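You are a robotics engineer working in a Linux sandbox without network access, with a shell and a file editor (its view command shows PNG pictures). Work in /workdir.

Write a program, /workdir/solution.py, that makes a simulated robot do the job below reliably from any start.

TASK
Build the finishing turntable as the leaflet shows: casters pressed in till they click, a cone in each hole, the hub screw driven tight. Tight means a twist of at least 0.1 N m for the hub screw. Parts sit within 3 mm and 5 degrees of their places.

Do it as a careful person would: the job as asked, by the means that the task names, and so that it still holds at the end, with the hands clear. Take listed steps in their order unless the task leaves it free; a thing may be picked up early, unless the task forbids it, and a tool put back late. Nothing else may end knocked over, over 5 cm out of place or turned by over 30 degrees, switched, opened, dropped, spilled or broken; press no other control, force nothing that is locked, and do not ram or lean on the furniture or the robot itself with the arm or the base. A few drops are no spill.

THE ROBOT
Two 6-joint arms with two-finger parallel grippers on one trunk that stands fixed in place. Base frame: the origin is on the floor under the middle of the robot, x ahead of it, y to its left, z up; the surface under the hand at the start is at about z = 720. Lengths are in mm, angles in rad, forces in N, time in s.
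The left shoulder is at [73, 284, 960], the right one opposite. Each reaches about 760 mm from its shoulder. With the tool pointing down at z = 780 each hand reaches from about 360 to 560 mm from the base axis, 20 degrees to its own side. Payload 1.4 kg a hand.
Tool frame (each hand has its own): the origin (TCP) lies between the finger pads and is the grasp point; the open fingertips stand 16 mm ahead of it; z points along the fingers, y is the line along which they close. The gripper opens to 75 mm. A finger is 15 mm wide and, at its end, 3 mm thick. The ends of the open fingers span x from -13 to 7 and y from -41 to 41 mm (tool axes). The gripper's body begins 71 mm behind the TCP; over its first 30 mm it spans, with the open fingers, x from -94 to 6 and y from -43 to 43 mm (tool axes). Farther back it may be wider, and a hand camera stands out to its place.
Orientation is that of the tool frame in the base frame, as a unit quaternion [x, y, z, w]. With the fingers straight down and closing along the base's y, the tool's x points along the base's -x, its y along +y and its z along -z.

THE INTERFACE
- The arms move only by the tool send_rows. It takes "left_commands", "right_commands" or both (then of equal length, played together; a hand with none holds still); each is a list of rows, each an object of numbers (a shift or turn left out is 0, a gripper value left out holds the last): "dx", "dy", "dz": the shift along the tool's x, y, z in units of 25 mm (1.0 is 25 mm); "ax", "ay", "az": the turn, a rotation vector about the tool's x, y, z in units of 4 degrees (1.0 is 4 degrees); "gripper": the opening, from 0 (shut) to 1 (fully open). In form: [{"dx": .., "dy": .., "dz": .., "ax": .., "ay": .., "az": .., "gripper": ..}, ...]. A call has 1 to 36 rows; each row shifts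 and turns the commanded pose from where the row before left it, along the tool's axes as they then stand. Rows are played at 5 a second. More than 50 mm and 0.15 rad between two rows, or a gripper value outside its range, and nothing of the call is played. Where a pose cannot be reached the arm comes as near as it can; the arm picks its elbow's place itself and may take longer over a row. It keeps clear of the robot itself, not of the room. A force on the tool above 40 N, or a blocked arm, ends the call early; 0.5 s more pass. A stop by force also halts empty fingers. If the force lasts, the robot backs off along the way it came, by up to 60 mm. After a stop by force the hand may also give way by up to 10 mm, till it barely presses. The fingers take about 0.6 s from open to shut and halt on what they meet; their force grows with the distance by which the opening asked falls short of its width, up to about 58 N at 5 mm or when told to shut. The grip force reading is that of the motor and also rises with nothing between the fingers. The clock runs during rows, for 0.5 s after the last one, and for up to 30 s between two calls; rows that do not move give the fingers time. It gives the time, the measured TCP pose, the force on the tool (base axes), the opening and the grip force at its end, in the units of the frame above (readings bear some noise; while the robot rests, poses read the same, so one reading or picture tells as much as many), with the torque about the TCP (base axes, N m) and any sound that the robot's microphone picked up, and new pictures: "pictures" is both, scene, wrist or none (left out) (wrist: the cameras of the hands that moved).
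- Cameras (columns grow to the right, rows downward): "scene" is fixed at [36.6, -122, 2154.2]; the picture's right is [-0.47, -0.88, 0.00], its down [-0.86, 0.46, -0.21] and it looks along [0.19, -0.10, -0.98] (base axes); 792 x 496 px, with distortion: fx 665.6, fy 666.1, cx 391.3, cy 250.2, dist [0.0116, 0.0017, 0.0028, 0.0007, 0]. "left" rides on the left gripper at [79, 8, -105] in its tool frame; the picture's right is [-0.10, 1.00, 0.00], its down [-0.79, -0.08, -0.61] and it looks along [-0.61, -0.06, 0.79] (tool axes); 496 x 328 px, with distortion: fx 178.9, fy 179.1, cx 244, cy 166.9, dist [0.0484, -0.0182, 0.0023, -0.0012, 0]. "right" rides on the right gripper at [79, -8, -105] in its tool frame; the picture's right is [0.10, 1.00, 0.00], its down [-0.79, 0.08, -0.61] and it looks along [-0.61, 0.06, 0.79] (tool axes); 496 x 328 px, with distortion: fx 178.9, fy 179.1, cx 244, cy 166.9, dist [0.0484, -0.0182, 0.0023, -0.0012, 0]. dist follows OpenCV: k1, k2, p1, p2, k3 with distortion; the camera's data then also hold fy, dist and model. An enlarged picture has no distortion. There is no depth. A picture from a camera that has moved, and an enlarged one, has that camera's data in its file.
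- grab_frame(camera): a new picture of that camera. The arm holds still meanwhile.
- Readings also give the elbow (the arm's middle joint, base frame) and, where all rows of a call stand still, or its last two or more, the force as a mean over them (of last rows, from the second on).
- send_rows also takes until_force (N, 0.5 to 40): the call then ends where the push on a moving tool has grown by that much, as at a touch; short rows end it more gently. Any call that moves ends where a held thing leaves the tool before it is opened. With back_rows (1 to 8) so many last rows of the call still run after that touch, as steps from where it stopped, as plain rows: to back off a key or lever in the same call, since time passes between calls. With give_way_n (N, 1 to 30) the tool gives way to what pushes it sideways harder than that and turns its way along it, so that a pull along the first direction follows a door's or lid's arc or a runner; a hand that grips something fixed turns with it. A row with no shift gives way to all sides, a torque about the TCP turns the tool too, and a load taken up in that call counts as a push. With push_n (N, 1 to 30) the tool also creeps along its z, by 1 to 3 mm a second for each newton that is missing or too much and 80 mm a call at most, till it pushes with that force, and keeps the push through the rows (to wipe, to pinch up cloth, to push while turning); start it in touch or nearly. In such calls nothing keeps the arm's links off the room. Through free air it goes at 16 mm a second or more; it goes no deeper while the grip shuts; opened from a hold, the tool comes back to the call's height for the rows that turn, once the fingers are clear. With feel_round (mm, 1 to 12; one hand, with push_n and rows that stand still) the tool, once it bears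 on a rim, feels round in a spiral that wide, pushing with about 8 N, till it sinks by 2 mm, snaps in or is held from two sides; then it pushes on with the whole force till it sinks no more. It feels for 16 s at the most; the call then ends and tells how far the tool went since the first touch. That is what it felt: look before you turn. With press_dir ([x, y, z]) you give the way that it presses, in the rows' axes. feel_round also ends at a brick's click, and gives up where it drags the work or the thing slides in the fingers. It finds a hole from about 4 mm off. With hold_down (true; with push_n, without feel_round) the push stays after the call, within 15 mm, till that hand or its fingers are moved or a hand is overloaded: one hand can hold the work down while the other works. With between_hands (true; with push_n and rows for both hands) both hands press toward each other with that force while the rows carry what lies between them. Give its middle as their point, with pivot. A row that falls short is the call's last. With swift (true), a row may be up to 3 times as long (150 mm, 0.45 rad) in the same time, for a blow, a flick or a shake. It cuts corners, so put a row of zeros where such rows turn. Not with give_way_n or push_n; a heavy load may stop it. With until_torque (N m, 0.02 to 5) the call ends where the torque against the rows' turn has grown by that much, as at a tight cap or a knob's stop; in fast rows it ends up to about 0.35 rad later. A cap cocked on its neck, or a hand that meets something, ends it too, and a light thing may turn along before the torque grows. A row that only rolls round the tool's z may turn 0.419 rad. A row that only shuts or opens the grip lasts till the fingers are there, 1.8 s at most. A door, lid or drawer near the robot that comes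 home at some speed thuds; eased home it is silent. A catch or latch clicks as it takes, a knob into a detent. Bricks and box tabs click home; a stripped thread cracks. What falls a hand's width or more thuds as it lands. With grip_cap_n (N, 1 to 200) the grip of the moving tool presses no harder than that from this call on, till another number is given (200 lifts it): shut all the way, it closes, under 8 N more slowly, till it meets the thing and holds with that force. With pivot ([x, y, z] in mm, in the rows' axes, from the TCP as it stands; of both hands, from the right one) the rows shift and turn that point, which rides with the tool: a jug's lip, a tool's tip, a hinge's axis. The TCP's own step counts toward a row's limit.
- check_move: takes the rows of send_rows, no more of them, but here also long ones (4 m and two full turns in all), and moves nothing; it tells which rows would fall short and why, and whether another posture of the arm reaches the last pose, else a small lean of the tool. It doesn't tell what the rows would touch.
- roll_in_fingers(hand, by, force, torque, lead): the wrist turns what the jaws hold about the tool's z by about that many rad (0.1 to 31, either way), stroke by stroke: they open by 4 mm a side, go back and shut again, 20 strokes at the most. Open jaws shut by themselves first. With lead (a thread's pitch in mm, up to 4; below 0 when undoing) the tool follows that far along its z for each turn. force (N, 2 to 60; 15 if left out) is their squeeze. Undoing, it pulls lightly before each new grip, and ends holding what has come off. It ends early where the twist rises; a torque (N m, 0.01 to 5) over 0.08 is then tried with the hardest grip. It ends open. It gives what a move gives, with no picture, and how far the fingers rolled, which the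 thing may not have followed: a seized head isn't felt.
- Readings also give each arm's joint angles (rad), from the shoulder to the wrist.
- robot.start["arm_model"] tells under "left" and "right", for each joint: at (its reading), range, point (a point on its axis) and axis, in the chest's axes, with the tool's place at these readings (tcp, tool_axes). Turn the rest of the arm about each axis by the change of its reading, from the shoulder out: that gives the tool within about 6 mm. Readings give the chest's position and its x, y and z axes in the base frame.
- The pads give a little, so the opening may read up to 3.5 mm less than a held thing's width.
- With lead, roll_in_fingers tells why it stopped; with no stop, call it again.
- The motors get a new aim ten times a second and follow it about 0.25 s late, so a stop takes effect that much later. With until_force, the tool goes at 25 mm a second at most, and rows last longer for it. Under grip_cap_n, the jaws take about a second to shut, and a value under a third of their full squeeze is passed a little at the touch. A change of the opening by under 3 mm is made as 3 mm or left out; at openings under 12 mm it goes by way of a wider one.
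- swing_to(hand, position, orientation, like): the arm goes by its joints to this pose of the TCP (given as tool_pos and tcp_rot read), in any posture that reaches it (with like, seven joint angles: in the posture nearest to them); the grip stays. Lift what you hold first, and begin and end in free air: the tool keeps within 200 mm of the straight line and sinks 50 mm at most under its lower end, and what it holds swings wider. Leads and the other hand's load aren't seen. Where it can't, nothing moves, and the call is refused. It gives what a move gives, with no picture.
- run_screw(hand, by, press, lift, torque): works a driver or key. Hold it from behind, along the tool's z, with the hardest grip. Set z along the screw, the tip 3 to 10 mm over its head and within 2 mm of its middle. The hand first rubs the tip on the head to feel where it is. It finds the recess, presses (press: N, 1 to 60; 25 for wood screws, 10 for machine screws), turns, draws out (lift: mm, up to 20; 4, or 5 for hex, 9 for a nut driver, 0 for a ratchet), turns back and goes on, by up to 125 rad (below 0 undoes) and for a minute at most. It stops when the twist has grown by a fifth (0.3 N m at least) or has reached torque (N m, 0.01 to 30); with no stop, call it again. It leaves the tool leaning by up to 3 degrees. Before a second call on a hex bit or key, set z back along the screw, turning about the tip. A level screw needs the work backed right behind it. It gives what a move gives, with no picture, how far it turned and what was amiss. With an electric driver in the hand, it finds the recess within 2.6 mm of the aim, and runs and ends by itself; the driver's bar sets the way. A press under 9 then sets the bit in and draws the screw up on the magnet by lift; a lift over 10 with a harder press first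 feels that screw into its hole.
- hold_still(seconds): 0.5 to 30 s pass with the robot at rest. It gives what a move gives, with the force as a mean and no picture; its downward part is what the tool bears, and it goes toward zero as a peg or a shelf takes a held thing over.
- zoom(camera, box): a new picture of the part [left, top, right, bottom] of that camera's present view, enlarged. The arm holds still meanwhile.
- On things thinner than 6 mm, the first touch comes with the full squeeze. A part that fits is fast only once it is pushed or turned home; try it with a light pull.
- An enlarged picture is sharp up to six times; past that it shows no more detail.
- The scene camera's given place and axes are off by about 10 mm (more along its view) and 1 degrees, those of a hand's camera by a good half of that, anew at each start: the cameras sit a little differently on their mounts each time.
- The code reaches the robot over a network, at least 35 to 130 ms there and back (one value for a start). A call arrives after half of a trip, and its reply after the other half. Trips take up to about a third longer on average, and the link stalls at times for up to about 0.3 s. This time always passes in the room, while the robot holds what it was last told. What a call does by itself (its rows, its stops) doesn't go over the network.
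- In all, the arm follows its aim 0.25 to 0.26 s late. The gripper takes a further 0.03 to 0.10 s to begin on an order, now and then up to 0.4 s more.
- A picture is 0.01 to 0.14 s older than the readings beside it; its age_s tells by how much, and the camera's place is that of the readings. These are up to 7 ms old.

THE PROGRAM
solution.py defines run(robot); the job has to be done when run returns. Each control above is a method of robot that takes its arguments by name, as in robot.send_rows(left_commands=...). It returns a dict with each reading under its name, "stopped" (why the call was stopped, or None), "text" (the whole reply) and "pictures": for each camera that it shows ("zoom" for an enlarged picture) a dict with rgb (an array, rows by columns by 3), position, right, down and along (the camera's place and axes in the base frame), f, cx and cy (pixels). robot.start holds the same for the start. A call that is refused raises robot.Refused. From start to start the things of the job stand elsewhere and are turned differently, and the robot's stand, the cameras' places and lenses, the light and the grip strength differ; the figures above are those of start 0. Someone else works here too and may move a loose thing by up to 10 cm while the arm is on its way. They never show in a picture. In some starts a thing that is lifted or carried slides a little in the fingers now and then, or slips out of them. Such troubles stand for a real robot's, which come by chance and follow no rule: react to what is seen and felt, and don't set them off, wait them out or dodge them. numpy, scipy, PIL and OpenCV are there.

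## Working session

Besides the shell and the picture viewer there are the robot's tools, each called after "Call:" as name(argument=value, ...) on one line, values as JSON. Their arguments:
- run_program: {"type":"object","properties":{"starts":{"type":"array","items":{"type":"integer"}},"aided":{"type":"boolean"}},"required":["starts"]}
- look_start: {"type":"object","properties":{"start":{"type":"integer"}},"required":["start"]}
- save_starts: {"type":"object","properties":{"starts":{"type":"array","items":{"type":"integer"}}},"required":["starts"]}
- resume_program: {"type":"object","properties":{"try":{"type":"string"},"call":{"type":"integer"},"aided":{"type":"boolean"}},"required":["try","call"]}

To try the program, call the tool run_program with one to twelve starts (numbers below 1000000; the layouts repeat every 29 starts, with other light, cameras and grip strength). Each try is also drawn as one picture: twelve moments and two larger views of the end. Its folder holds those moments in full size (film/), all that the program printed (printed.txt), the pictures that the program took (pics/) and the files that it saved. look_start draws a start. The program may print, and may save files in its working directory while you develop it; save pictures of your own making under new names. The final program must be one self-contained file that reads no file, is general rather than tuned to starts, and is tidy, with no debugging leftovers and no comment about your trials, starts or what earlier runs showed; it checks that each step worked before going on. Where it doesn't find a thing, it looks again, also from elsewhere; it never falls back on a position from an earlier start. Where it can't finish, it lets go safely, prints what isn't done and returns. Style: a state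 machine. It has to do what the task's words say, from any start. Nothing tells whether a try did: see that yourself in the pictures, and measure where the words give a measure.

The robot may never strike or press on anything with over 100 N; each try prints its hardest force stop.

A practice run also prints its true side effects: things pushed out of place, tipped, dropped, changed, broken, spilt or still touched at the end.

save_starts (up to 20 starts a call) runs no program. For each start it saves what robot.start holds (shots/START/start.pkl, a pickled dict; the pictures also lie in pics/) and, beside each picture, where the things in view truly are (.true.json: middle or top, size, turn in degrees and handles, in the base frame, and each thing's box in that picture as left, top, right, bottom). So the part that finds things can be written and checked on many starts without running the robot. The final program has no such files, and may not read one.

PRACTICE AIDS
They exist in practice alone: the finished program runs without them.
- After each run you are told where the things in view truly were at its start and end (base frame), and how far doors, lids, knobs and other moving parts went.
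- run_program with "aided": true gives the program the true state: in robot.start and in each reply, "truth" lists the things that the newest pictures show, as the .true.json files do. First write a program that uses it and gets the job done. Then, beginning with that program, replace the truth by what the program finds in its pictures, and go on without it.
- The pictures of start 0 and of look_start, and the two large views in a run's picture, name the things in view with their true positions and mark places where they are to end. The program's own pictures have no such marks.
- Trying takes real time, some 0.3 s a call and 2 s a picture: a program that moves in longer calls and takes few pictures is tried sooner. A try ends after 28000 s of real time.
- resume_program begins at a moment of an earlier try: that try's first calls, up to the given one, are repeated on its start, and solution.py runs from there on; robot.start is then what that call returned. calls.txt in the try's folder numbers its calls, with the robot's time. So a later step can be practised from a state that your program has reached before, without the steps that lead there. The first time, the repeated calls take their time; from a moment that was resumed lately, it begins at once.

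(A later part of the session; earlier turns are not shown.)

```bash
cd /workdir && cat src/a_geometry.py src/c_view.py
```

```text
import copy

import cv2
import numpy as np
from scipy.spatial.transform import Rotation

cv2.setNumThreads(1)


# ---------------------------------------------------------------- poses (4 x 4, mm)

def turn(axis, angle):
    """Pose(s) turned about axis 0, 1 or 2."""
    angle = np.asarray(angle, float)
    T = np.tile(np.eye(4), angle.shape + (1, 1))
    i, j = (axis + 1) % 3, (axis + 2) % 3
    T[..., i, i] = T[..., j, j] = np.cos(angle)
    T[..., j, i] = np.sin(angle)
    T[..., i, j] = -T[..., j, i]
    return T


def shift(x=0.0, y=0.0, z=0.0):
    """Pose(s) shifted by x, y, z."""
    p = np.stack(np.broadcast_arrays(x, y, z), -1).astype(float)
    T = np.tile(np.eye(4), p.shape[:-1] + (1, 1))
    T[..., :3, 3] = p
    return T


def inverse(T):
    U = np.array(T)
    U[..., :3, :3] = np.swapaxes(T[..., :3, :3], -1, -2)
    U[..., :3, 3] = -(U[..., :3, :3] @ T[..., :3, 3:])[..., 0]
    return U


def carry(T, points):
    """Points (n x 3) taken through pose(s) T."""
    return points @ np.swapaxes(T[..., :3, :3], -1, -2) + T[..., None, :3, 3]


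def place(T):
    return T[..., :3, 3]


def placed(T, position):
    U = np.array(T)
    U[..., :3, 3] = position
    return U


def raised(T, height):
    return shift(z=height) @ T


def nudged(T, step):
    """T turned about its own origin by step[:3] and shifted by step[3:], in the outer axes."""
    U = np.array(T)
    U[:3, :3] = cv2.Rodrigues(np.array(step[:3], float))[0] @ T[:3, :3]
    U[:3, 3] += step[3:]
    return U


def step_between(A, B):
    """The step for which nudged(A, step) is B."""
    return np.r_[Rotation.from_matrix(B[:3, :3] @ A[:3, :3].T).as_rotvec(), place(B) - place(A)]


def length(v):
    return np.linalg.norm(v, axis=-1)


def unit(v):
    return v / np.maximum(length(v), 1e-9)[..., None]


def ring(radius, z, count, centre=(0.0, 0.0)):
    a = np.arange(count) * 2 * np.pi / count
    return np.c_[centre[0] + radius * np.cos(a), centre[1] + radius * np.sin(a), np.full(count, float(z))]


def grid(*axes):
    """All combinations of the values along the axes, one to a row."""
    return np.stack(np.meshgrid(*axes, indexing="ij"), -1).reshape(-1, len(axes))


def tilt_of(T):
    """Angle (degrees) between the pose's z and the vertical."""
    return np.degrees(np.arccos(np.clip(T[..., 2, 2], -1, 1)))


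def leaning(position, heading, tilt):
    """Pose whose z leans by tilt toward the compass heading (degrees); its y stays level."""
    return placed(turn(2, np.radians(heading)) @ turn(1, np.radians(tilt)), position)


FINGERS_DOWN = np.diag([-1.0, 1.0, -1.0, 1.0])


def hand_pose(position, yaw, pitch):
    """Tool pose whose fingers point down and, by pitch, toward the heading yaw (degrees)."""
    return leaning(position, yaw, -np.asarray(pitch)) @ FINGERS_DOWN


# ---------------------------------------------------------------- arm kinematics

SIDES = {"left": 1.0, "right": -1.0}
SHOULDER_OUT, UPPER_ARM, FOREARM, WRIST = 20.0, 264.0, (245.0, 60.0), 74.0
WRIST_TO_TCP = np.array([44.0, 0.0, 166.25])
JOINT_LOW = np.array([-2.583, -1.535, 0.30, -1.535, 0.035, -2.059])
JOINT_HIGH = np.array([3.019, 2.059, 3.054, 1.535, 3.106, 2.059])


def shoulder(side):
    return np.array([60.0, 300.0 * side, 960.0])


def joint_frames(side, q):
    """For joint angles (... x 6): a point on each joint's axis, the axes, and the tool pose."""
    q = np.asarray(q, float)
    links = ((shift(*shoulder(side)), 2, -side, 0.0), (shift(SHOULDER_OUT), 1, 1.0, 0.0),
             (shift(z=UPPER_ARM), 1, 1.0, np.pi / 2), (shift(FOREARM[0], 0, FOREARM[1]), 1, 1.0, np.pi / 2),
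             (shift(z=-WRIST), 0, side, np.pi / 2), (np.eye(4), 2, side, 0.0))
    T, points, axes = np.eye(4), [], []
    for k, (link, axis, sense, zero) in enumerate(links):
        T = T @ link @ turn(axis, sense * (q[..., k] - zero))
        points.append(place(T))
        axes.append(sense * T[..., :3, axis])
    return np.stack(points, -2), np.stack(axes, -2), T @ FINGERS_DOWN @ shift(*WRIST_TO_TCP)


def forward(side, q):
    return joint_frames(side, q)[2]


def joints_for(side, T):
    """Elbow-up joint angles for tool pose(s) T; an arm too short for it comes out straight."""
    wrist = place(T) - T[..., :3, :3] @ WRIST_TO_TCP - shoulder(side)
    swing = np.arctan2(wrist[..., 1], wrist[..., 0])
    M = turn(2, -swing) @ T @ FINGERS_DOWN
    pitch = np.arctan2(M[..., 0, 2], M[..., 2, 2])
    out = length(wrist[..., :2]) - SHOULDER_OUT + WRIST * np.sin(pitch)
    up = wrist[..., 2] + WRIST * np.cos(pitch)
    fore = np.hypot(*FOREARM)
    cosine = np.clip((out ** 2 + up ** 2 - UPPER_ARM ** 2 - fore ** 2) / (2 * UPPER_ARM * fore), -1, 1)
    bend = np.arccos(cosine)
    lift = np.arctan2(out, up) - np.arctan2(fore * np.sin(bend), UPPER_ARM + fore * cosine)
    elbow = bend + np.arctan2(FOREARM[1], FOREARM[0])
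    return np.stack([-side * swing, lift, elbow, pitch + np.pi - lift - elbow,
                     np.pi / 2 - side * np.arcsin(np.clip(M[..., 1, 2], -1, 1)),
                     side * np.arctan2(M[..., 1, 0], M[..., 1, 1])], -1)


def joint_room(q):
    """How far (rad) the joints are from their nearest end."""
    return np.minimum(q - JOINT_LOW, JOINT_HIGH - q).min(-1)
# ---------------------------------------------------------------- pictures and edge fitting

YELLOW, STEEL, BLACK, DARK, GREEN, RED, BROWN, BARE, WOOD = range(9)


def ramp(value, none, full):
    return np.clip((value - none) / (full - none), 0, 1)


def picture_pose(picture):
    axes = np.array([picture["right"], picture["down"], picture["along"]], float).T
    T = placed(np.eye(4), picture["position"])
    T[:3, :3] = Rotation.from_matrix(axes).as_matrix()
    return T


def sample(image, uv):
    """Bilinear samples of an image at pixel positions (... x 2)."""
    flat = np.asarray(uv, np.float32).reshape(-1, 2)
    count = len(flat)
    grid = np.zeros((-(-max(count, 1) // 1024) * 1024, 2), np.float32)
    grid[:count] = flat
    out = cv2.remap(image, grid.reshape(-1, 1024, 2), None, cv2.INTER_LINEAR, borderMode=cv2.BORDER_REPLICATE)
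    return out.reshape((-1,) + image.shape[2:])[:count].reshape(np.shape(uv)[:-1] + image.shape[2:])


class View:
    """One undistorted picture of a hand camera, with the arm's state when it was taken."""

    def __init__(self, picture, hand, q, play, opening):
        self.rgb = np.ascontiguousarray(picture["rgb"], np.uint8)
        self.focal, self.centre = float(picture["f"]), np.array([picture["cx"], picture["cy"]], float)
        self.size = np.array(self.rgb.shape[1::-1])
        self.hand, self.q, self.play, self.opening = hand, q, play, opening
        self.smooth = cv2.GaussianBlur(self.rgb.astype(np.float32), (0, 0), 0.7)
        self.clear = np.ones(self.rgb.shape[:2], np.uint8)
        self.pose = self.tool = None

    @property
    def eye(self):
        return place(self.pose)

    def project(self, points):
        local = (points - self.eye) @ self.pose[:3, :3]
        return local[..., :2] / np.maximum(local[..., 2:], 1.0) * self.focal + self.centre

    def scale(self, point):
        """Pixels per mm at a point."""
        return self.focal / np.maximum((point - self.eye) @ self.pose[:3, 2], 1.0)

    def rays(self, uv):
        flat = (np.asarray(uv, float) - self.centre) / self.focal
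        return unit(np.concatenate([flat, np.ones_like(flat[..., :1])], -1) @ self.pose[:3, :3].T)

    def at_height(self, uv, z):
        rays = self.rays(uv)
        return self.eye + rays * (z - self.eye[2]) / np.minimum(rays[..., 2:], -0.02)

    def open_at(self, uv, border=2):
        """Which pixel positions lie in the picture and are not hidden by the robot."""
        inside = ((uv > border) & (uv < self.size - 1 - border)).all(-1)
        column, row = np.moveaxis(np.clip(uv, 0, self.size - 1).astype(int), -1, 0)
        return inside & (self.clear[row, column] > 0)

    def paint(self, mask, hulls, value=1):
        """Fill the outlines of convex point sets into a mask."""
        for points in hulls:
            uv = np.clip(self.project(points), -5000, 5000)
            cv2.fillConvexPoly(mask, cv2.convexHull(np.round(uv * 8).astype(np.int32)), value, shift=3)
        return mask

    def colours(self, woods=()):
        """How far each pixel is of each colour of the kit. Woods are the outlines of wooden things,
        on which a grey must be purer to count."""
        red, green, blue = np.moveaxis(self.smooth, -1, 0)
        warmth = (red - blue) / (red + blue + 14)
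        limit = np.full(warmth.shape, 0.15, np.float32)
        for hulls in woods:
            inside = cv2.dilate(self.paint(self.blank(), hulls), np.ones((5, 5))) > 0
            if inside.sum() > 50:
                limit[inside] = np.clip(0.5 * np.median(warmth[inside]), 0.03, 0.15)
        grey = ramp(warmth - limit, 0.04, -0.04) * ramp((green - red) / (green + red + 14), 0.16, 0.10)
        brown = (warmth > 0.13) & (warmth < 0.62) & (green > 0.53 * red - 2) & (green < 0.88 * red)
        plain = brown & (warmth > 0.2) & (green < 0.8 * red)
        table = float(np.percentile(red[plain], 35)) if plain.sum() > 500 else 60.0
        yellow = ramp((green - blue) / (green + blue + 14), 0.36, 0.52) * ramp(green / (red + 1), 0.52, 0.62)
        maps = {YELLOW: yellow * ramp(green / (red + 1), 1.2, 1.05),
                STEEL: grey * ramp(green / table, 0.6, 1.2),
                BLACK: grey * ramp(green / table, 2.4, 1.5) * ramp(green / table, 0.08, 0.2),
                DARK: ramp(red / table, 1.0, 0.5),
                GREEN: ramp((green - red) / (green + red + 14), 0.12, 0.25) * ramp((green - blue) / (green + blue + 14), 0.08, 0.18),
                RED: (red > 2.8 * np.maximum(green, blue)) & (red > 0.9 * table + 10),
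                BROWN: brown & ((warmth < 0.5) | (red < 2.0 * table)),
                BARE: brown & (warmth > 0.17) & (green < 0.84 * red) & (red < 2.0 * table),
                WOOD: (warmth > 0.04) & (warmth < 0.55) & (green > 0.62 * red) & (red > 1.7 * table)}
        return np.dstack([maps[key] for key in sorted(maps)]).astype(np.float32)

    def alone(self):
        """The same picture in its camera's own frame, with nothing masked."""
        other = copy.copy(self)
        other.pose, other.clear = np.eye(4), np.ones_like(self.clear)
        return other

    def blank(self):
        return np.zeros(self.rgb.shape[:2], np.uint8)


class Edges:
    """Points on a shape's visible edges: place, tangent, outward direction, and whether
    the outside is brighter (+1), darker (-1) or either (0)."""

    def __init__(self, points, tangents, outward, contrast=0.0):
        self.points, self.tangents, self.outward = points, tangents, outward
        self.contrast = np.broadcast_to(np.asarray(contrast, float), len(points))

    def __getitem__(self, keep):
        return Edges(self.points[keep], self.tangents[keep], self.outward[keep], self.contrast[keep])

    @staticmethod
    def join(parts):
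        fields = ("points", "tangents", "outward", "contrast")
        return Edges(*(np.concatenate([getattr(part, name) for part in parts]) for name in fields))

    @staticmethod
    def circle(radius, z, count, centre=(0.0, 0.0), contrast=0.0):
        outward = ring(1.0, 0.0, count)
        return Edges(ring(radius, z, count, centre), outward[:, [1, 0, 2]] * [-1, 1, 0], outward, contrast)

    @staticmethod
    def line(a, b, outward, count, contrast=0.0):
        a, b = np.array(a, float), np.array(b, float)
        points = a + (b - a) * ((np.arange(count) + 0.5) / count)[:, None]
        return Edges(points, np.tile(unit(b - a), (count, 1)), np.tile(np.array(outward, float), (count, 1)), contrast)

    @staticmethod
    def box(low, high, eye, outline_only=False):
        """The edges of a box that are seen from the eye."""
        corners, parts = np.array([low, high], float), []
        for along, a, b in grid(range(3), range(2), range(2)):
            i, j = (along + 1) % 3, (along + 2) % 3
            ends, outward = corners.copy(), np.zeros(3)
            ends[:, [i, j]], outward[[i, j]] = (corners[a, i], corners[b, j]), (2 * a - 1, 2 * b - 1)
            faces = (outward * (eye - ends[0]) > 0).sum()
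            if faces == 1 or faces == 2 and not outline_only:
                parts.append(Edges.line(*ends, outward, int(length(ends[1] - ends[0]) / 5) + 1))
        return Edges.join(parts)

    def seen(self, view, T):
        """World points, their pixels and their outward normals in the picture."""
        world = carry(T, self.points)
        R = np.swapaxes(T[..., :3, :3], -1, -2)
        uv = view.project(world)
        along = unit(view.project(world + 0.1 * self.tangents @ R) - uv)
        normal = along[..., ::-1] * [1, -1]
        side = ((view.project(world + 0.1 * self.outward @ R) - uv) * normal).sum(-1)
        return world, uv, normal * np.where(side < 0, -1, 1)[..., None]


def edge_strength(inner, outer, contrast):
    """How much two neighbouring colours differ, relative to their brightness."""
    change = (outer - inner) / (outer + inner + 30.0)
    grey = change.mean(-1)
    tint = length(change - grey[..., None])
    return np.where(grey * contrast < 0, 0.15, 1.0) * np.sqrt(grey ** 2 + 1.5 * tint ** 2)


def find_edges(view, uv, normal, contrast, reach):
    """Search along the normals; gives the offset (px) and strength of the likeliest edge."""
    steps = np.arange(-np.ceil(reach) - 1.5, np.ceil(reach) + 1.6, 0.5)
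    colours = sample(view.smooth, uv[:, None] + normal[:, None] * steps[:, None])
    strength = edge_strength(colours[:, :-4], colours[:, 4:], contrast[:, None])
    slope = length(colours[:, 4:] - colours[:, :-4])
    offsets = steps[2:-2]
    peak = (slope[:, 1:-1] >= slope[:, :-2]) & (slope[:, 1:-1] >= slope[:, 2:])
    merit = peak * np.tanh(strength[:, 1:-1] / 0.15) * np.exp(-0.5 * (offsets[1:-1] / (0.7 * reach)) ** 2)
    best, rows = merit.argmax(1) + 1, np.arange(len(uv))
    before, at, after = slope[rows, best - 1], slope[rows, best], slope[rows, best + 1]
    fraction = np.clip(0.5 * (before - after) / np.minimum(before - 2 * at + after, -1e-6), -1, 1)
    return offsets[best] + 0.5 * fraction, strength[rows, best] * (merit.max(1) > 0)


def edge_score(edges, poses, view, gap_mm):
    """For each of many poses, how well the edges part different colours; hidden points count as fair."""
    world, uv, normal = edges.seen(view, poses)
    across = normal * np.maximum(gap_mm * view.scale(world), 1.0)[..., None]
    strength = edge_strength(sample(view.smooth, uv - across), sample(view.smooth, uv + across), edges.contrast)
    return np.where(view.open_at(uv), np.tanh(strength / 0.2), 0.3).mean(-1)


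class Fit:
    """A fitted pose, the information (6 x 6) that the pictures gave, the share of the shape's edge
    points that were in sight, their number to a view, and the share of them that met an edge."""

    def __init__(self, pose, information=np.zeros((6, 6)), in_sight=0.0, count=0, support=0.0):
        self.pose, self.information, self.in_sight, self.count, self.support = pose, information, in_sight, count, support


def spread_matrix(degrees, mm, axes=None):
    """Inverse covariance of a pose step with the given spreads, along the given axes."""
    weights = np.diag(1 / np.r_[np.radians(np.broadcast_to(degrees, 3)), np.broadcast_to(mm, 3)] ** 2)
    frame = np.kron(np.eye(2), np.eye(3) if axes is None else axes)
    return frame @ weights @ frame.T


def fit_pose(shape, start, views, prior, reaches=(3.0, 2.0, 1.2, 0.8), anchor=None):
    """Fit a shape's edges in the views, searching as far as the reaches (mm) in turn.
    The prior is an inverse covariance about the anchor pose (or the start)."""
    T, anchor = start, start if anchor is None else anchor
    for reach_mm in reaches:
        rows, gaps, weights, widths, shares = [], [], [], [], []
        for view in views:
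            edges = shape.edges(view, T)
            world, uv, normal = edges.seen(view, T)
            keep = view.open_at(uv)
            shares.append(keep.mean())
            if keep.sum() < 5:
                continue
            world, uv, normal = world[keep], uv[keep], normal[keep]
            scale = view.scale(world)
            reach = float(np.clip(reach_mm * np.median(scale), 1.5, 30))
            gap, strength = find_edges(view, uv, normal, edges.contrast[keep], reach)
            lateral = np.c_[normal, -(normal * (uv - view.centre)).sum(1) / view.focal]
            push = lateral @ view.pose[:3, :3].T * scale[:, None]
            noise = np.hypot(0.5, 0.15 * scale)
            rows.append(np.c_[np.cross(world - place(T), push), push] / noise[:, None])
            gaps.append(gap / noise)
            weights.append(np.tanh(strength / 0.07) ** 2)
            widths.append(np.maximum(0.35 * reach / noise, 1.0))
        if not rows:
            return Fit(T)
        J, gap, weight, width = (np.concatenate(v) for v in (rows, gaps, weights, widths))
        step, pull = np.zeros(6), step_between(T, anchor)
        for slack in (2.0, 1.4, 1.0, 1.0):
            trust = 0.3 * weight / (1 + ((gap - J @ step) / (width * slack)) ** 2) ** 2
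            information = J.T @ (J * trust[:, None])
            step = np.linalg.solve(information + prior, J.T @ (trust * gap) + prior @ pull)
        T = nudged(T, step)
    support = float(np.mean(weight * np.exp(-0.5 * ((gap - J @ step) / 1.3) ** 2)))
    return Fit(T, information, max(shares), len(gap) / len(rows), support)
```

```bash
cd /workdir && cat src/d_shapes.py
```

```text
# ---------------------------------------------------------------- shapes of the kit and the hand

TABLE = 720.0


def box_distance(points, low, high):
    outside = np.maximum(np.asarray(low) - points, points - np.asarray(high))
    return length(np.maximum(outside, 0)) + np.minimum(outside.max(-1), 0)


def pillar_distance(points, x, y, radius, low, high):
    flat = np.stack([np.hypot(points[..., 0] - x, points[..., 1] - y), points[..., 2]], -1)
    return box_distance(flat, (-1e3, low), (radius, high))


class Plate:
    """A flat wooden part with holes; its origin is the middle of its underside.
    Pillars and screw heads on it are given as x, y, radius and height of the top."""

    def __init__(self, name, half, thickness, holes, hole_radius, pillars=()):
        self.name, self.half, self.thickness, self.pillars = name, half, thickness, pillars
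        self.holes, self.hole_radius = np.array(holes, float).reshape(-1, 2), hole_radius
        self.turns = 6 if len(half) == 1 else 2
        if len(half) == 1:
            self.rim = ring(half[0], thickness, 40)
            self.outline = Edges.circle(half[0], thickness, 90, contrast=-1)
        else:
            self.rim = np.array([[a * half[0], b * half[1], thickness] for a, b in ((1, 1), (-1, 1), (-1, -1), (1, -1))])
            self.outline = Edges.join([Edges.line(a, b, unit((a + b) * [1, 1, 0]), 20, -1)
                                       for a, b in zip(self.rim, np.roll(self.rim, -1, 0))])
        self.all_edges = Edges.join([self.outline] + [Edges.circle(hole_radius, thickness, 16, hole, 1)
                                                      for hole in self.holes])
        self.extent, self.middle = length(self.rim).max() + 10, np.array([[0, 0, thickness / 2]])
        self.spheres = np.c_[ring(half[0] - thickness / 2, thickness / 2, 36), np.full(36, thickness / 2)]

    def hole(self, index):
        return np.r_[self.holes[index], self.thickness]

    def turned_like(self, T, other):
        """Of the poses that look the same as T, the one nearest to the other."""
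        poses = T @ turn(2, 2 * np.pi * np.arange(self.turns) / self.turns)
        return poses[(poses[:, :3, 0] @ other[:3, 0]).argmax()]

    def edges(self, view, T):
        return self.all_edges

    def hulls(self, T):
        pillars = [np.r_[ring(radius, self.thickness, 12, (x, y)), ring(radius, top, 12, (x, y))]
                   for x, y, radius, top in self.pillars]
        return [carry(T, points) for points in [np.r_[self.rim, self.rim * [1, 1, 0]]] + pillars]

    def emboss(self, ground, T):
        FINE.fill(ground, carry(T, self.rim), T[2, 3] + self.thickness)
        for hole in self.holes:
            FINE.fill(ground, carry(T, ring(self.hole_radius + 1.2, 0, 16, hole)), T[2, 3])
        for x, y, radius, top in self.pillars:
            FINE.fill(ground, carry(T, ring(radius - 1.2, 0, 16, (x, y))), T[2, 3] + top)

    def distance(self, points):
        if len(self.half) == 1:
            nearest = pillar_distance(points, 0, 0, self.half[0], 0, self.thickness)
        else:
            nearest = box_distance(points, self.rim[2] * [1, 1, 0], self.rim[0])
        for x, y, radius, top in self.pillars:
            nearest = np.minimum(nearest, pillar_distance(points, x, y, radius, 0, top))
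        return nearest


class Block(Plate):
    """A plate so thick that its sides show."""

    def edges(self, view, T):
        return Edges.box(self.rim[2] * [1, 1, 0], self.rim[0], carry(inverse(T), view.eye[None])[0], outline_only=True)


class Solid:
    """A turned part; its origin is the middle of its lower end.

    The profile is a closed outline of radius and height, anticlockwise. Rests are the tilts at
    which it lies still on a flat top. Metal shows its colour only where it mirrors the room above."""

    def __init__(self, name, profile, colour, rests, metal=False, bore=0.0):
        self.name, self.colour, self.rests, self.metal = name, colour, rests, metal
        self.profile = np.array(profile, float)
        self.radius, self.height = self.profile.max(0)
        self.extent = length(self.profile).max()
        self.middle = np.array([[0, 0, self.height / 2]])
        self.stretches = [(a, b) for a, b in zip(self.profile, np.roll(self.profile, -1, 0)) if a[0] + b[0] > 0]
        corners = np.r_[self.profile, [[0, 0], [0, self.height]]]
        self.outer = cv2.convexHull(corners.astype(np.float32))[:, 0].astype(float)
        self.faces = unit((np.roll(self.outer, -1, 0) - self.outer)[:, ::-1] * [1, -1])
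        self.hull = np.concatenate([ring(r, z, 16) for r, z in self.outer if r > 0] + [[[0, 0, self.height]]])
        self.section = cv2.fillPoly(np.zeros((int(self.height * 8) + 17, int(self.radius * 8) + 9), np.uint8),
                                    [np.round(self.profile * 8 + [0, 8]).astype(np.int32)], 1)
        self.section = cv2.erode(self.section, np.ones((3, 3), np.uint8))
        self.spheres = np.c_[self.hull[::2], np.zeros(len(self.hull[::2]))]
        self._spread_probes(bore)

    def _spread_probes(self, bore):
        """Points all over the surface, with normal, area and colour; a bore counts as a dark lid."""
        spacing = np.sqrt(self.radius * (self.radius + self.height)) / 5
        ends = [z for r, z in self.profile if r == bore]
        skins = [(a, b, self.colour) for a, b in self.stretches if max(a[0], b[0]) > bore]
        if bore:
            skins += [(np.array([0, min(ends)]), np.array([bore, min(ends)]), DARK),
                      (np.array([bore, max(ends)]), np.array([0, max(ends)]), DARK)]
        probes = []
        for a, b, colour in skins:
            out, up = unit(b - a)[::-1] * [1, -1]
            count = int(np.ceil(length(b - a) / spacing))
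            for r, z in a + (b - a) * ((np.arange(count) + 0.5) / count)[:, None]:
                around = max(int(2 * np.pi * r / spacing), 4)
                area = 2 * np.pi * r * length(b - a) / count / around
                probes.append(np.c_[ring(r, z, around), ring(out, up, around), np.tile([area, colour], (around, 1))])
        probes = np.concatenate(probes)
        self.points, self.normals, self.areas = probes[:, :3], probes[:, 3:6], probes[:, 6]
        self.colours = probes[:, 7].astype(int)
        self.skin = np.concatenate([self.points[self.colours != DARK]] + [ring(r, z, 16) for r, z in self.profile])
        self.bulk = (self.areas @ self.points / self.areas.sum())[None]
        directions = leaning(np.zeros(3), *grid(np.arange(0, 360, 15), np.arange(0, 181, 5)).T)[:, None, :3, 2]
        self.unhidden = ~self.hides(self.points + 0.3 * self.normals, directions).reshape(24, 37, -1)

    def hides(self, points, directions):
        """Whether the part itself lies in the way from points on it along directions."""
        hidden = False
        for step in np.geomspace(0.6, 2 * self.extent, 22):
            way = points + step * directions
            row = np.clip(np.round(way[..., 2] * 8 + 8).astype(int), 0, self.section.shape[0] - 1)
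            column = np.minimum(np.round(np.hypot(way[..., 0], way[..., 1]) * 8).astype(int), self.section.shape[1] - 1)
            hidden = hidden | (self.section[row, column] > 0)
        return hidden

    def areas_seen(self, eyes):
        """The probes' areas, or zero where the part hides them from the eyes (in its own axes)."""
        toward = unit(eyes - self.middle)
        heading, tilt = np.degrees([np.arctan2(toward[:, 1], toward[:, 0]), np.arccos(np.clip(toward[:, 2], -1, 1))])
        return self.areas * self.unhidden[np.rint(heading / 15).astype(int) % 24, np.rint(tilt / 5).astype(int)]

    def edges(self, view, T):
        eye = carry(inverse(T), view.eye[None])[0]
        parts = [Edges.circle(r, z, int(np.clip(3 * r, 12, 40))) for r, z in self.profile if r > 2]
        for a, b in self.stretches:
            out, up = unit(b - a)[::-1] * [1, -1]
            cosine = (a[0] - (eye[2] - a[1]) * up / max(out, 0.01)) / max(length(eye[:2]), 1e-6)
            if out > 0.2 and length(b - a) > 1.5 and abs(cosine) < 1:
                for side in (-1, 1):
                    around = turn(2, np.arctan2(eye[1], eye[0]) + side * np.arccos(cosine))
                    start, end, normal = carry(around, np.array([(a[0], 0, a[1]), (b[0], 0, b[1]), (out, 0, up)]))
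                    parts.append(Edges.line(start, end, normal, int(length(b - a) / 1.6) + 1))
        edges = Edges.join(parts)
        return edges[~self.hides(edges.points, unit(eye - edges.points))]

    def hulls(self, T):
        return [carry(T, self.hull)]

    def distance(self, points):
        flat = np.stack([length(points[..., :2]), points[..., 2]], -1)
        sides = self.faces[:, 0] > -0.5
        return (flat @ self.faces[sides].T - (self.faces * self.outer).sum(1)[sides]).max(-1)


class Driver:
    """The electric driver; its origin is the tip of its bit, and its grip pads face along y."""

    name = "driver"
    BODY = np.array([[-20.0, -19.7, 114.0], [20.0, 19.7, 244.0]])
    BAR = np.array([[-28.0, -4.0, 98.0], [20.0, 4.0, 106.0]])
    SHAFT_RADIUS, COLLAR, REST = 3.4, (14.0, 87.0), TABLE + 6
    extent, middle = 245.0, np.array([[0, 0, 120.0]])
    spheres = np.r_[grid([0], [0], np.arange(3.4, 87, 8), [SHAFT_RADIUS]), grid([0], [0], [110, 140, 170, 200, 225], [29])]

    def edges(self, view, T):
        eye = carry(inverse(T), view.eye[None])[0]
        body = Edges.box(*self.BODY, eye, outline_only=True)
        body.points[:, :2] *= 1 - 0.05 * abs(np.sin(2 * np.arctan2(eye[1], eye[0])))
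        bar = Edges.box(self.BAR[0], self.BAR[1] * [-0.8, 1, 1], eye, outline_only=True)
        return Edges.join([body[body.points[:, 2] < 235], bar[bar.points[:, 0] < -16.1]])

    def emboss(self, ground, T):
        FINE.fill(ground, carry(T, ring(self.COLLAR[0], 0, 12)), T[2, 3] + self.BODY[1, 2])

    def hulls(self, T):
        collar = np.r_[ring(self.COLLAR[0], self.COLLAR[1], 12), ring(self.COLLAR[0], self.BODY[0, 2], 12)]
        shaft = np.r_[ring(self.SHAFT_RADIUS, 0, 8), ring(self.SHAFT_RADIUS, self.COLLAR[1], 8)]
        return [carry(T, points) for points in (grid(*self.BODY.T), grid(*self.BAR.T), collar, shaft)]

    def distance(self, points):
        return np.minimum.reduce([box_distance(points, *self.BODY), box_distance(points, *self.BAR),
                                  pillar_distance(points, 0, 0, self.COLLAR[0], 0, self.BODY[0, 2])])


class Fingers:
    """The gripper in its tool frame. Each section of a finger is z, least x, greatest x, thickness."""

    TIP = 16.0
    SECTIONS = np.array([[16, -7.5, 5.5, 3], [-11, -26, 6.5, 7], [-35, -47, 7.5, 17], [-52, -94, 8, 23], [-71, -94, 9, 27]])
    BODY = np.array([[x, y, z] for x in (-97, 8) for y in (-66, 66) for z in (-71, -100)], float)
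    INNER_EDGE = ((3.5, 16.0), (-5.8, 16.0), (-19.0, -1.5), (-29.0, -13.0))
    OUTER_EDGE = ((2.3, 14.0), (6.3, -10.0), (13.4, -28.0))

    def edges(self, view, T):
        parts = []
        for side in (-1, 1):
            face = side * view.opening / 2
            ridge = [(6.5, face + side * thickness, z) for thickness, z in self.OUTER_EDGE]
            parts += [Edges.line(a, b, (0, side, 0), 10) for a, b in zip(ridge, ridge[1:])]
            parts.append(Edges.line((5, face + 0.4 * side, self.TIP), (5, face + 1.8 * side, self.TIP), (1, 0, 1), 4))
            if view.opening / 2 > side * carry(inverse(T), view.eye[None])[0, 1] + 6:
                inner = [(x, face, z) for x, z in self.INNER_EDGE]
                parts += [Edges.line(a, b, (0, -side, 0), 7) for a, b in zip(inner, inner[1:])]
        return Edges.join(parts)

    def spheres(self, opening):
        """The whole hand as rows of x, y, z and radius."""
        balls = []
        for z in (14.5, 10.5, 6.5, 2, -3, -8, -14, -21, -30, -42, -58):
            low, high, thickness = (np.interp(-z, -self.SECTIONS[:, 0], self.SECTIONS[:, k]) for k in (1, 2, 3))
            across = np.linspace(low + thickness / 2, high - thickness / 2, 4)
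            balls.append(grid(across, np.array([-0.5, 0.5]) * (opening + thickness), [z], [thickness / 2]))
        return np.concatenate(balls + [grid([-82, -57, -32, -7], [-50, -25, 0, 25, 50], [-86], [16]),
                                       grid([-44], [0], [-120, -155, -190], [40]),
                                       grid([10, 35, 60], [0], [-125], [15]), [[86, 0, -114, 26]]])

    def hulls(self, T, opening, margin=1.0):
        pieces = [self.BODY]
        for side in (-1, 1):
            corners = [[[x, side * (opening / 2 + y), z + margin] for x in (low - margin, high + margin)
                        for y in (-margin, thickness + margin)] for z, low, high, thickness in self.SECTIONS]
            pieces += [np.array(a + b) for a, b in zip(corners, corners[1:])]
        return [carry(T, piece) for piece in pieces]


class Balls:
    """Spheres given as rows of x, y, z and radius."""

    def __init__(self, spheres):
        self.spheres, self.middle = spheres, spheres[:, :3].mean(0)[None]
        self.extent = (length(spheres[:, :3] - self.middle) + spheres[:, 3]).max()

    def distance(self, points):
        return np.minimum.reduce([length(points - ball[:3]) - ball[3] for ball in self.spheres])


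FINGERS, DRIVER = Fingers(), Driver()
BASE = Plate("base", (86, 86), 20, ring(64, 0, 6)[:, :2], 8.0, [(0, 0, 6, 67)])
PLATTER = Plate("platter", (92,), 12, ring(70, 0, 6)[:, :2], 4.0, [(0, 0, 22, 28)])
CASTER_TRAY = Plate("caster tray", (48, 78), 18, grid([-27, 27], [-54, 0, 54]), 8.7, [(0, y, 4.5, 19) for y in (-71, 71)])
CONE_TRAY = Plate("cone tray", (53, 88), 18, grid([-30, 30], [-60, 0, 60]), 4.7, [(0, y, 4.5, 19) for y in (-81, 81)])
HUB_TRAY = Plate("hub tray", (28, 85), 18, [(0, -60)], 3.5, [(0, 56, 5.5, 30), (0, -78, 4.5, 19), (0, 78, 4.5, 19)])
BLOCK = Block("driver block", (35, 52.5), 70, [(0, 0)], 4.5)

CONE = Solid("cone", [(0, 0), (3.8, 0), (3.8, 8), (14, 8), (14, 18), (0.8, 46), (0, 46)], YELLOW, (0, 38, 115))
CASTER = Solid("caster", [(0, 0), (7.8, 0), (7.8, 10), (11, 10), (11, 20), (5.7, 20), (4.4, 22.2), (2, 23.7), (0, 24)],
               STEEL, (0, 72), metal=True)
SLEEVE = Solid("sleeve", [(6.4, 0), (10, 0), (10, 46), (6.4, 46)], YELLOW, (0, 90), metal=True, bore=6.4)
WASHER = Solid("washer", [(3.3, 4), (10.5, 4), (10.5, 0), (17, 0), (17, 9), (3.3, 9)], BLACK, (0, 90, 180), bore=3.3)
SCREW = Solid("screw", [(0, 0), (2.9, 0), (2.9, 16), (5.4, 16), (5.4, 18.5), (4, 20), (0, 20)], STEEL, (81, 180), metal=True)
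KIT = {CASTER: 6, SLEEVE: 1, CONE: 6, WASHER: 1, SCREW: 1}
```

```bash
cd /workdir && cat src/e_calibration.py src/f_plates.py src/g_arm.py
```

```text
# ---------------------------------------------------------------- calibration of the arms

def gravity_torques(points, axes, tool):
    """Torque (N m) of the links' weight about each joint."""
    hand = points[..., 4, :] + 70 * tool[..., :3, 2]
    middles = [(points[..., k, :] + points[..., k + 1, :]) / 2 for k in (1, 2, 3)] + [points[..., 4, :], hand]
    torques = np.zeros(points.shape[:-1])
    for last, (middle, mass) in enumerate(zip(middles, (1.47, 0.98, 0.47, 0.4, 0.6)), 2):
        moment = np.cross(middle[..., None, :] - points[..., :last, :], [0, 0, -9.81e-3 * mass])
        torques[..., :last] += (moment * axes[..., :last, :]).sum(-1)
    return torques


class Calibration:
    """Where the hands and their cameras truly are, learnt from pictures of the wooden plates.

    Per arm: joint offsets, sag under gravity, gear play, the stand's tilt and shift, and the
    camera's turn and shift on its mount. Each resting place of a plate is solved for as well."""

    MEAN = np.r_[np.zeros(6), 0, .0007, .001, .01, .015, 0, -.003, -.002, -.0005, -.001, -.001, -.001,
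                 0, -.01, 0, np.zeros(9)]
    SPREAD = np.r_[.012, .012, .012, .06, .03, .05, 1e-6, .001, .002, .007, .012, 1e-6, np.full(6, .0008),
                   .007, .006, 1e-6, 12, 6, 8, np.full(3, .008), np.full(3, 8.0)]
    SIZE = len(MEAN)
    JOINT_NOISE = 0.0007

    def __init__(self, mounts):
        self.nominal = mounts
        self.values = {hand: self.MEAN.copy() for hand in SIDES}
        self.fingers = {}
        self.spots, self.sightings, self.latest = [], [], {}

    def mount(self, hand):
        return nudged(self.nominal[hand], self.values[hand][24:])

    def tool_in_camera(self, hand):
        T = inverse(self.mount(hand))
        return placed(T, self.fingers.get(hand, place(T)))

    def find_fingers(self, hand, views):
        """Measure where the fingers are in front of their camera; tells whether their edges were found."""
        views = [view.alone() for view in views]
        start = inverse(self.mount(hand))
        across = np.arange(-14, 14.1, 1.4)
        offsets = grid(across, across, [0.0]) + np.arange(-28, 28.1, 4)[:, None, None] * unit(place(start))
        poses = shift(*offsets.reshape(-1, 3).T) @ start
        scores = sum(edge_score(FINGERS.edges(view, start), poses, view, 1.2) for view in views)
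        fit = fit_pose(FINGERS, poses[scores.argmax()], views, spread_matrix(0.3, 8), (2.0, 1.2, 0.8, 0.5), start)
        if fit.support > 0.55:
            self.fingers[hand] = place(fit.pose)
        return fit.support > 0.55

    def frames(self, hand, q, play):
        value, side = self.values[hand], SIDES[hand]
        torques = gravity_torques(*joint_frames(side, q))
        points, axes, flange = joint_frames(side, q + value[:6] + value[6:12] * torques + value[12:18] * play)
        stand = nudged(shift(*shoulder(side)), value[18:24]) @ shift(*-shoulder(side))
        return carry(stand, points), axes @ stand[:3, :3].T, stand @ flange, torques

    def camera(self, hand, q, play):
        return self.frames(hand, q, play)[2] @ self.mount(hand)

    def tool(self, hand, q, play=0.0):
        return self.camera(hand, q, play) @ self.tool_in_camera(hand)

    def joints(self, hand, T, rounds=4):
        """The joint readings at which the tool truly has the pose(s) T."""
        side = SIDES[hand]
        q = joints_for(side, T)
        for _ in range(rounds):
            q = joints_for(side, T @ inverse(self.tool(hand, q)) @ forward(side, q))
        return q

    def slack(self, hand):
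        """How much farther the joints must be read to have moved, owing to their play."""
        return -self.values[hand][12:18]

    def locate(self, view):
        view.pose = self.camera(view.hand, view.q, view.play)
        view.tool = view.pose @ self.tool_in_camera(view.hand)
        margin = 1.0 if view.hand in self.fingers else 4.0
        view.clear = 1 - view.paint(view.blank(), FINGERS.hulls(view.tool, view.opening, margin))

    def add(self, view, plate, fit):
        """Note a sighting of a plate that lies on the table."""
        if plate not in self.latest:
            self.latest[plate] = len(self.spots)
            self.spots.append(fit.pose)
        spot = self.spots[self.latest[plate]]
        pose, frame = plate.turned_like(fit.pose, spot), np.kron(np.eye(2), view.pose[:3, :3])
        if length(step_between(spot, pose)[:3]) < 0.8:
            self.sightings.append([view.hand, view.q, view.play, self.latest[plate], inverse(view.pose) @ pose,
                                   frame.T @ fit.information @ frame])

    def split_moved(self):
        """Give a plate a new resting place if its sightings jump at some time; tells whether one did."""
        for plate, spot in self.latest.items():
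            own = [s for s in self.sightings if s[3] == spot]
            poses = np.array([self.camera(*s[:3]) @ s[4] for s in own])
            jumps = length(np.diff(place(poses), axis=0))
            if len(own) > 1 and jumps.max() > 14:
                self.latest[plate] = len(self.spots)
                self.spots.append(poses[-1])
                for sighting in own[jumps.argmax() + 1:]:
                    sighting[3] = self.latest[plate]
                return True
        return False

    def _arm_equations(self, hand, start):
        sightings = [s for s in self.sightings if s[0] == hand]
        if not sightings:
            return
        plays = np.array([s[2] for s in sightings])
        frames = zip(*self.frames(hand, np.array([s[1] for s in sightings]), plays))
        mount = self.mount(hand)
        for (_, _, play, spot, seen, information), (points, axes, flange, torques) in zip(sightings, frames):
            camera = flange @ mount
            implied = camera @ seen

            def turning(about, through):
                return np.c_[about, np.cross(about, place(implied) - through)].T

            def moving(along):
                return np.r_[np.zeros((3, 3)), along]

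            joints, R = turning(axes, points), flange[:3, :3]
            J = np.c_[joints, joints * torques, joints * play, turning(np.eye(3), points[0]), moving(np.eye(3)),
                      turning(R.T, place(camera)), moving(R), -np.eye(6)]
            frame = np.kron(np.eye(2), camera[:3, :3])
            information = frame @ information @ frame.T
            noise = self.JOINT_NOISE ** 2 * joints @ joints.T + np.diag([1e-6] * 3 + [0.04] * 3)
            weight = information @ np.linalg.inv(np.eye(6) + noise @ information)
            gap = step_between(self.spots[spot], implied)
            yield np.r_[start:start + self.SIZE, 2 * self.SIZE + 6 * spot + np.arange(6)], J, weight, gap

    def solve(self):
        count = 2 * self.SIZE + 6 * len(self.spots)
        for strictness in (0, 0, 0.01, 0.1, 1, 1):
            H, g = np.zeros((count, count)), np.zeros(count)

            def add(columns, J, weight, gap):
                H[np.ix_(columns, columns)] += J.T @ weight @ J
                g[columns] -= J.T @ weight @ gap

            for start, hand in zip((0, self.SIZE), SIDES):
                own = start + np.arange(self.SIZE)
                add(own, np.eye(self.SIZE), np.diag(self.SPREAD ** -2), self.values[hand] - self.MEAN)
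                if hand in self.fingers:
                    tcp = carry(self.mount(hand), self.fingers[hand][None])[0]
                    J = np.c_[np.cross(np.eye(3), tcp - place(self.mount(hand))).T, np.eye(3)]
                    add(own[24:], J, np.eye(3) / 0.8 ** 2, tcp)
                for columns, J, weight, gap in self._arm_equations(hand, start):
                    add(columns, J, weight / (1 + gap @ weight @ gap / 15 * strictness), gap)
            for spot, pose in enumerate(self.spots):
                gap = np.r_[np.cross([0, 0, 1], pose[:3, 2]), 0, 0, pose[2, 3] - TABLE]
                add(2 * self.SIZE + 6 * spot + np.arange(6), np.eye(6), spread_matrix((0.03, 0.03, 90), (300, 300, 0.1)), gap)
            step = np.linalg.solve(H, g)
            for start, hand in zip((0, self.SIZE), SIDES):
                self.values[hand] += step[start:start + self.SIZE]
            self.spots = [nudged(pose, s) for pose, s in zip(self.spots, step[2 * self.SIZE:].reshape(-1, 6))]
        if self.split_moved():
            self.solve()
# ---------------------------------------------------------------- finding the wooden plates

def find_holes(view, height):
    """Dark round spots in wood, as rows of x, y and radius on a level plane."""
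    red = view.smooth[..., 0]
    size = int(np.clip(26 * view.scale(view.at_height(view.size / 2, height)), 25, 121)) | 1
    around = cv2.morphologyEx(red, cv2.MORPH_CLOSE, np.ones((size, size), np.uint8))
    dark = ((red < 0.66 * around) & (around > 50) & (view.clear > 0)).astype(np.uint8)
    holes = []
    for contour in cv2.findContours(dark, cv2.RETR_LIST, cv2.CHAIN_APPROX_NONE)[0]:
        if not 8 <= len(contour) <= 4 * size:
            continue
        rim = view.at_height(contour[:, 0], height)[:, :2]
        middle = (rim.min(0) + rim.max(0)) / 2
        radii = length(rim - middle)
        radius = radii.mean() + 0.5 / view.scale(np.r_[middle, height])
        if 2.5 < radius < 11.5 and radii.std() < 0.22 * radius:
            holes.append(np.r_[middle, radius])
    return np.array(holes).reshape(-1, 3)


def match_holes(plate, holes, least):
    """Ways to lay a plate's hole pattern on found holes: (pattern indices, found holes, heading, middle)."""
    found = holes[abs(holes[:, 2] / plate.hole_radius - 1) < 0.3]
    if not least <= len(found) <= 40:
        return []
    spots, pattern = found[:, 0] + 1j * found[:, 1], plate.holes[:, 0] + 1j * plate.holes[:, 1]
    i, j = np.triu_indices(len(spots), 1)
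    a, b = np.nonzero(~np.eye(len(pattern), dtype=bool))
    factor = (spots[j] - spots[i])[:, None] / (pattern[b] - pattern[a])
    middle = spots[i][:, None] - factor * pattern[a]
    fits = abs(abs(factor) - 1) < 0.14
    factor, middle = factor[fits], middle[fits]
    gaps = abs((middle[:, None] + factor[:, None] * pattern)[..., None] - spots)
    near = gaps.min(2) < 7.0
    matches = []
    for k in np.argsort(-(near * (1 - gaps.min(2) / 30)).sum(1)):
        if near[k].sum() < least or len(matches) == 3:
            break
        if all(abs(middle[k] - other[3]) > 20 for other in matches):
            matches.append((np.nonzero(near[k])[0], found[gaps[k].argmin(1)[near[k]]], np.angle(factor[k]), middle[k]))
    return matches


def find_plate(plate, view, holes, height, spread=(4.0, 15.0)):
    """The best fit of a plate whose underside is at about the given height, or None."""
    best = None
    prior = spread_matrix((spread[0], spread[0], 60), (100, 100, spread[1]))
    for indices, found, heading, middle in match_holes(plate, holes, 4):
        pixels = view.project(np.c_[found[:, :2], np.full(len(found), height + plate.thickness)])
        level = T = leaning([middle.real, middle.imag, height], np.degrees(heading), 0)
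        points = np.array([plate.hole(index) for index in indices])
        for _ in range(4):
            gap = (pixels - view.project(carry(T, points))).ravel()
            J = np.array([(view.project(carry(nudged(T, 1e-4 * e), points)) - pixels).ravel() + gap
                          for e in np.eye(6)]).T / 1e-4
            T = nudged(T, np.linalg.solve(J.T @ J + prior, J.T @ gap + prior @ step_between(T, level)))
        square = len(plate.half) == 2 and plate.half[0] == plate.half[1]
        for angle in (0, 60, 120) if square else (0,):
            start = T @ turn(2, np.radians(angle))
            fit = fit_pose(plate, start, [view], prior, (2.5, 1.5, 1.0), level @ turn(2, np.radians(angle)))
            if fit.in_sight > 0.45 and fit.support > 0.55 and (best is None or fit.support > best.support):
                best = fit
    return best


LEVEL = spread_matrix((0.05, 0.05, 30), (30, 30, 0.1))


def find_board(plate, views, taken):
    """The pose of an oblong plate on the table, told by its outline alone, or None.
    Taken are the cells of the coarse raster that other plates cover."""
    seen, bare = from_above(views, TABLE + plate.thickness, BARE)
    wooden = np.where((seen > 0.05) & ~taken, 1 - 2 * bare, 0).astype(np.float32)
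    span = COARSE.cell * np.arange(-32, 33)
    trials = []
    for heading in range(0, 180, 5):
        local = abs(carry(turn(2, -np.radians(heading)), grid(span, span, [0]))[:, :2]) - plate.half
        depth = local.max(1).reshape(len(span), -1)
        inside, around = depth < -2, (depth > 4) & (depth < 20)
        match = cv2.filter2D(wooden, -1, (inside / inside.sum() - around / around.sum()).astype(np.float32))
        cell = np.unravel_index(match.argmax(), match.shape)
        trials.append((match.max(), leaning([*(COARSE.LOW + COARSE.cell * np.array(cell)), TABLE], heading, 0)))
    match, start = max(trials, key=lambda trial: trial[0])
    fits = [fit_pose(plate, start @ turn(2, angle), views, LEVEL, (8.0, 4.0, 2.0, 1.2)) for angle in (0, np.pi)]
    best = max(fits, key=lambda fit: fit.support)
    return best.pose if match > 0.7 and best.support > 0.35 else None


def find_driver(views):
    """The poses of the driver's block and of the driver standing in it, or None."""
    bars = []
    for view in views:
        maps = view.colours()
        beside_green = cv2.dilate((maps[..., GREEN] > 0.7).astype(np.uint8), disc(view.focal / 18))
        rows, columns = np.nonzero(maps[..., RED] * beside_green * view.clear)
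        if len(rows) > 3:
            bars.append((view, view.at_height([np.median(columns), np.median(rows)], DRIVER.REST + DRIVER.BAR[:, 2].mean())))
    if not bars:
        return None
    views, bar = [view for view, _ in bars], np.median([point for _, point in bars], axis=0)
    across = np.arange(-45, 46, 3.0)
    spots = grid(bar[0] + across, bar[1] + across, [TABLE], range(0, 180, 10))
    poses = leaning(spots[:, :3], spots[:, 3], 0)
    scores = np.zeros(len(poses))
    for heading in range(0, 180, 10):
        some = spots[:, 3] == heading
        scores[some] = sum(edge_score(BLOCK.edges(view, placed(poses[some][0], bar * [1, 1, 0] + [0, 0, TABLE])), poses[some], view, 3.0)
                           for view in views)
    block = fit_pose(BLOCK, poses[scores.argmax()], views, LEVEL, (5.0, 3.0, 1.5, 1.0))
    away = place(block.pose) - bar
    start = leaning([*place(block.pose)[:2], DRIVER.REST], np.degrees(np.arctan2(away[1], away[0])), 0)
    driver = fit_pose(DRIVER, start, views, spread_matrix((0.5, 0.5, 10), 0.5))
    return (block.pose, driver.pose) if block.support > 0.35 else None
# ---------------------------------------------------------------- moving an arm

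def read_pose(reply, hand):
    T = placed(np.eye(4), reply[f"{hand}_tool_pos"])
    T[:3, :3] = Rotation.from_quat(reply[f"{hand}_tcp_rot"]).as_matrix()
    return T


def row_between(A, B):
    """The row that takes the commanded pose from A to B."""
    step = step_between(np.eye(4), inverse(A) @ B)
    return dict(zip(("ax", "ay", "az", "dx", "dy", "dz"), np.r_[np.degrees(step[:3]) / 4, step[3:] / 25].tolist()))


def eased(span):
    """Fractions of a move that starts and ends gently; span is its length in full-speed rows."""
    count = int(np.ceil(max(1.5 * span, 2.2 * np.sqrt(span), 1)))
    return (1 - np.cos(np.pi * np.arange(1, count + 1) / count)) / 2


def straight(A, B, pace=40.0):
    """Poses, one to a row, on the straight way from A to B."""
    step = step_between(A, B)
    return np.array([nudged(A, part * step) for part in eased(max(length(step[3:]) / pace, length(step[:3]) / 0.12))])


class Arm:
    """One arm. Friction leaves each joint short of its order by a lag, and a force on the tool bends
    the soft joints; the orders make up for both."""

    LAG = np.array([0.009, 0.025, 0.012, 0.014, 0.014, 0.014])
    STIFFNESS = np.array([100.0, 100.0, 115.0, 13.0, 13.0, 13.0])
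    FULL_OPENING = 75.0

    def __init__(self, robot, hand, calibration):
        self.robot, self.hand, self.side, self.calibration = robot, hand, SIDES[hand], calibration
        self.lens = robot.start["pictures"][hand]
        self.held, self.weight = None, 0.0
        self.read(robot.start)
        self.order, self.anchored = self.q, False

    def read(self, reply):
        self.reply = reply
        self.q = joints_for(self.side, read_pose(reply, self.hand))
        self.opening = reply[f"{self.hand}_grip_width"]
        return reply

    def torques(self, q, force, point):
        """Joint torques (N m) that exert a force (base axes) at a point (tool axes)."""
        points, axes, tool = joint_frames(self.side, q)
        return 1e-3 * (np.cross(carry(tool, np.array([point], float)) - points, force) * axes).sum(-1)

    def bearing(self, q):
        """Joint torques that bear the held thing."""
        return self.torques(q, [0, 0, self.weight], self.held.middle if self.held else (0, 0, 0))

    def sag(self, q):
        return -self.calibration.values[self.hand][6:12] * self.bearing(q)

    def play(self, q):
        return np.tanh((self.order - q - self.bearing(q) / self.STIFFNESS) / 0.004)

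    def tool(self, q, play=0.0):
        return self.calibration.tool(self.hand, q + self.sag(q), play)

    @property
    def pose(self):
        return self.tool(self.q, self.play(self.q))

    def joints(self, T):
        q = self.calibration.joints(self.hand, T)
        return q - self.sag(q)

    def swing(self, q):
        T = forward(self.side, q)
        self.read(self.robot.swing_to(hand=self.hand, position=place(T).tolist(), like=np.insert(q, 2, 0).tolist(),
                                      orientation=Rotation.from_matrix(T[:3, :3]).as_quat().tolist()))
        self.order, self.anchored = q, True

    def anchor(self):
        """Make the robot's commanded pose known again after a call that ended by touch."""
        if not self.anchored:
            self.swing(self.q + self.bearing(self.q) / self.STIFFNESS)

    def rows(self, orders):
        rows, last = [], self.order
        for order in orders:
            step = step_between(forward(self.side, last), forward(self.side, order))
            count = int(max(length(step[3:]) / 47, length(step[:3]) / 0.143)) + 1
            poses = forward(self.side, np.linspace(last, order, count + 1))
            rows += [row_between(A, B) for A, B in zip(poses, poses[1:])]
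            last = order
        return rows

    def send(self, orders, opening=None, **options):
        """Play joint orders, one to a row."""
        rows = self.rows(np.clip(orders, JOINT_LOW, JOINT_HIGH))
        if opening is not None:
            rows[0]["gripper"] = float(np.clip(opening / self.FULL_OPENING, 0, 1))
        for first in range(0, len(rows), 36):
            self.read(self.robot.send_rows(**{f"{self.hand}_commands": rows[first:first + 36]}, **options))
            if self.reply["stopped"] or "push_n" in options:
                self.order, self.anchored = self.q, False
                return self.reply
        self.order = np.clip(orders[-1], JOINT_LOW, JOINT_HIGH)
        return self.reply

    def orders_along(self, path):
        """Orders that take the joints truly along a path of joint angles."""
        bearing, slack = self.bearing(self.q) / self.STIFFNESS, self.calibration.slack(self.hand)
        lag = self.LAG + slack + 0.2 * abs(bearing)
        held, order, orders = self.q - slack * self.play(self.q), self.order - bearing, []
        for q in path:
            moving, sense = abs(q - held) > 0.0006, np.sign(q - held)
            if not orders:
                orders.append(np.where(moving, held + 0.8 * lag * sense, order) + bearing)
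            order, held = np.where(moving, q + lag * sense, order), np.where(moving, q, held)
            orders.append(order + self.bearing(q) / self.STIFFNESS)
        return orders

    def follow(self, path, opening=None, **options):
        self.anchor()
        return self.send(self.orders_along(path), opening, **options)

    def move(self, T, pace=40.0, opening=None, **options):
        return self.follow(self.joints(straight(self.pose, T, pace)), opening, **options)

    def rest(self, rows=1, opening=None, **options):
        return self.send([self.order] * rows, opening, **options)

    def look(self, target, radius):
        """An enlarged picture of the surroundings of a point."""
        camera = self.pose @ inverse(self.calibration.tool_in_camera(self.hand))
        local = carry(inverse(camera), np.array([target], float))[0]
        size = np.array(self.lens["rgb"].shape[1::-1])
        half = np.clip(self.lens["f"] * radius / local[2], size[1] / 12, size[1] / 2) * size / size[1]
        middle = np.clip(local[:2] / local[2] * self.lens["f"] + [self.lens["cx"], self.lens["cy"]], half, size - half)
        return self.picture(np.r_[middle - half, middle + half])

    def picture(self, box):
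        picture = self.robot.zoom(camera=self.hand, box=[float(edge) for edge in box])["pictures"]["zoom"]
        q = joints_for(self.side, picture_pose(picture) @ inverse(self.calibration.nominal[self.hand]))
        view = View(picture, self.hand, q + self.sag(q), self.play(q), self.opening)
        self.calibration.locate(view)
        if self.held:
            view.paint(view.clear, self.held.shape.hulls(view.tool @ self.held.pose), 0)
        return view
```

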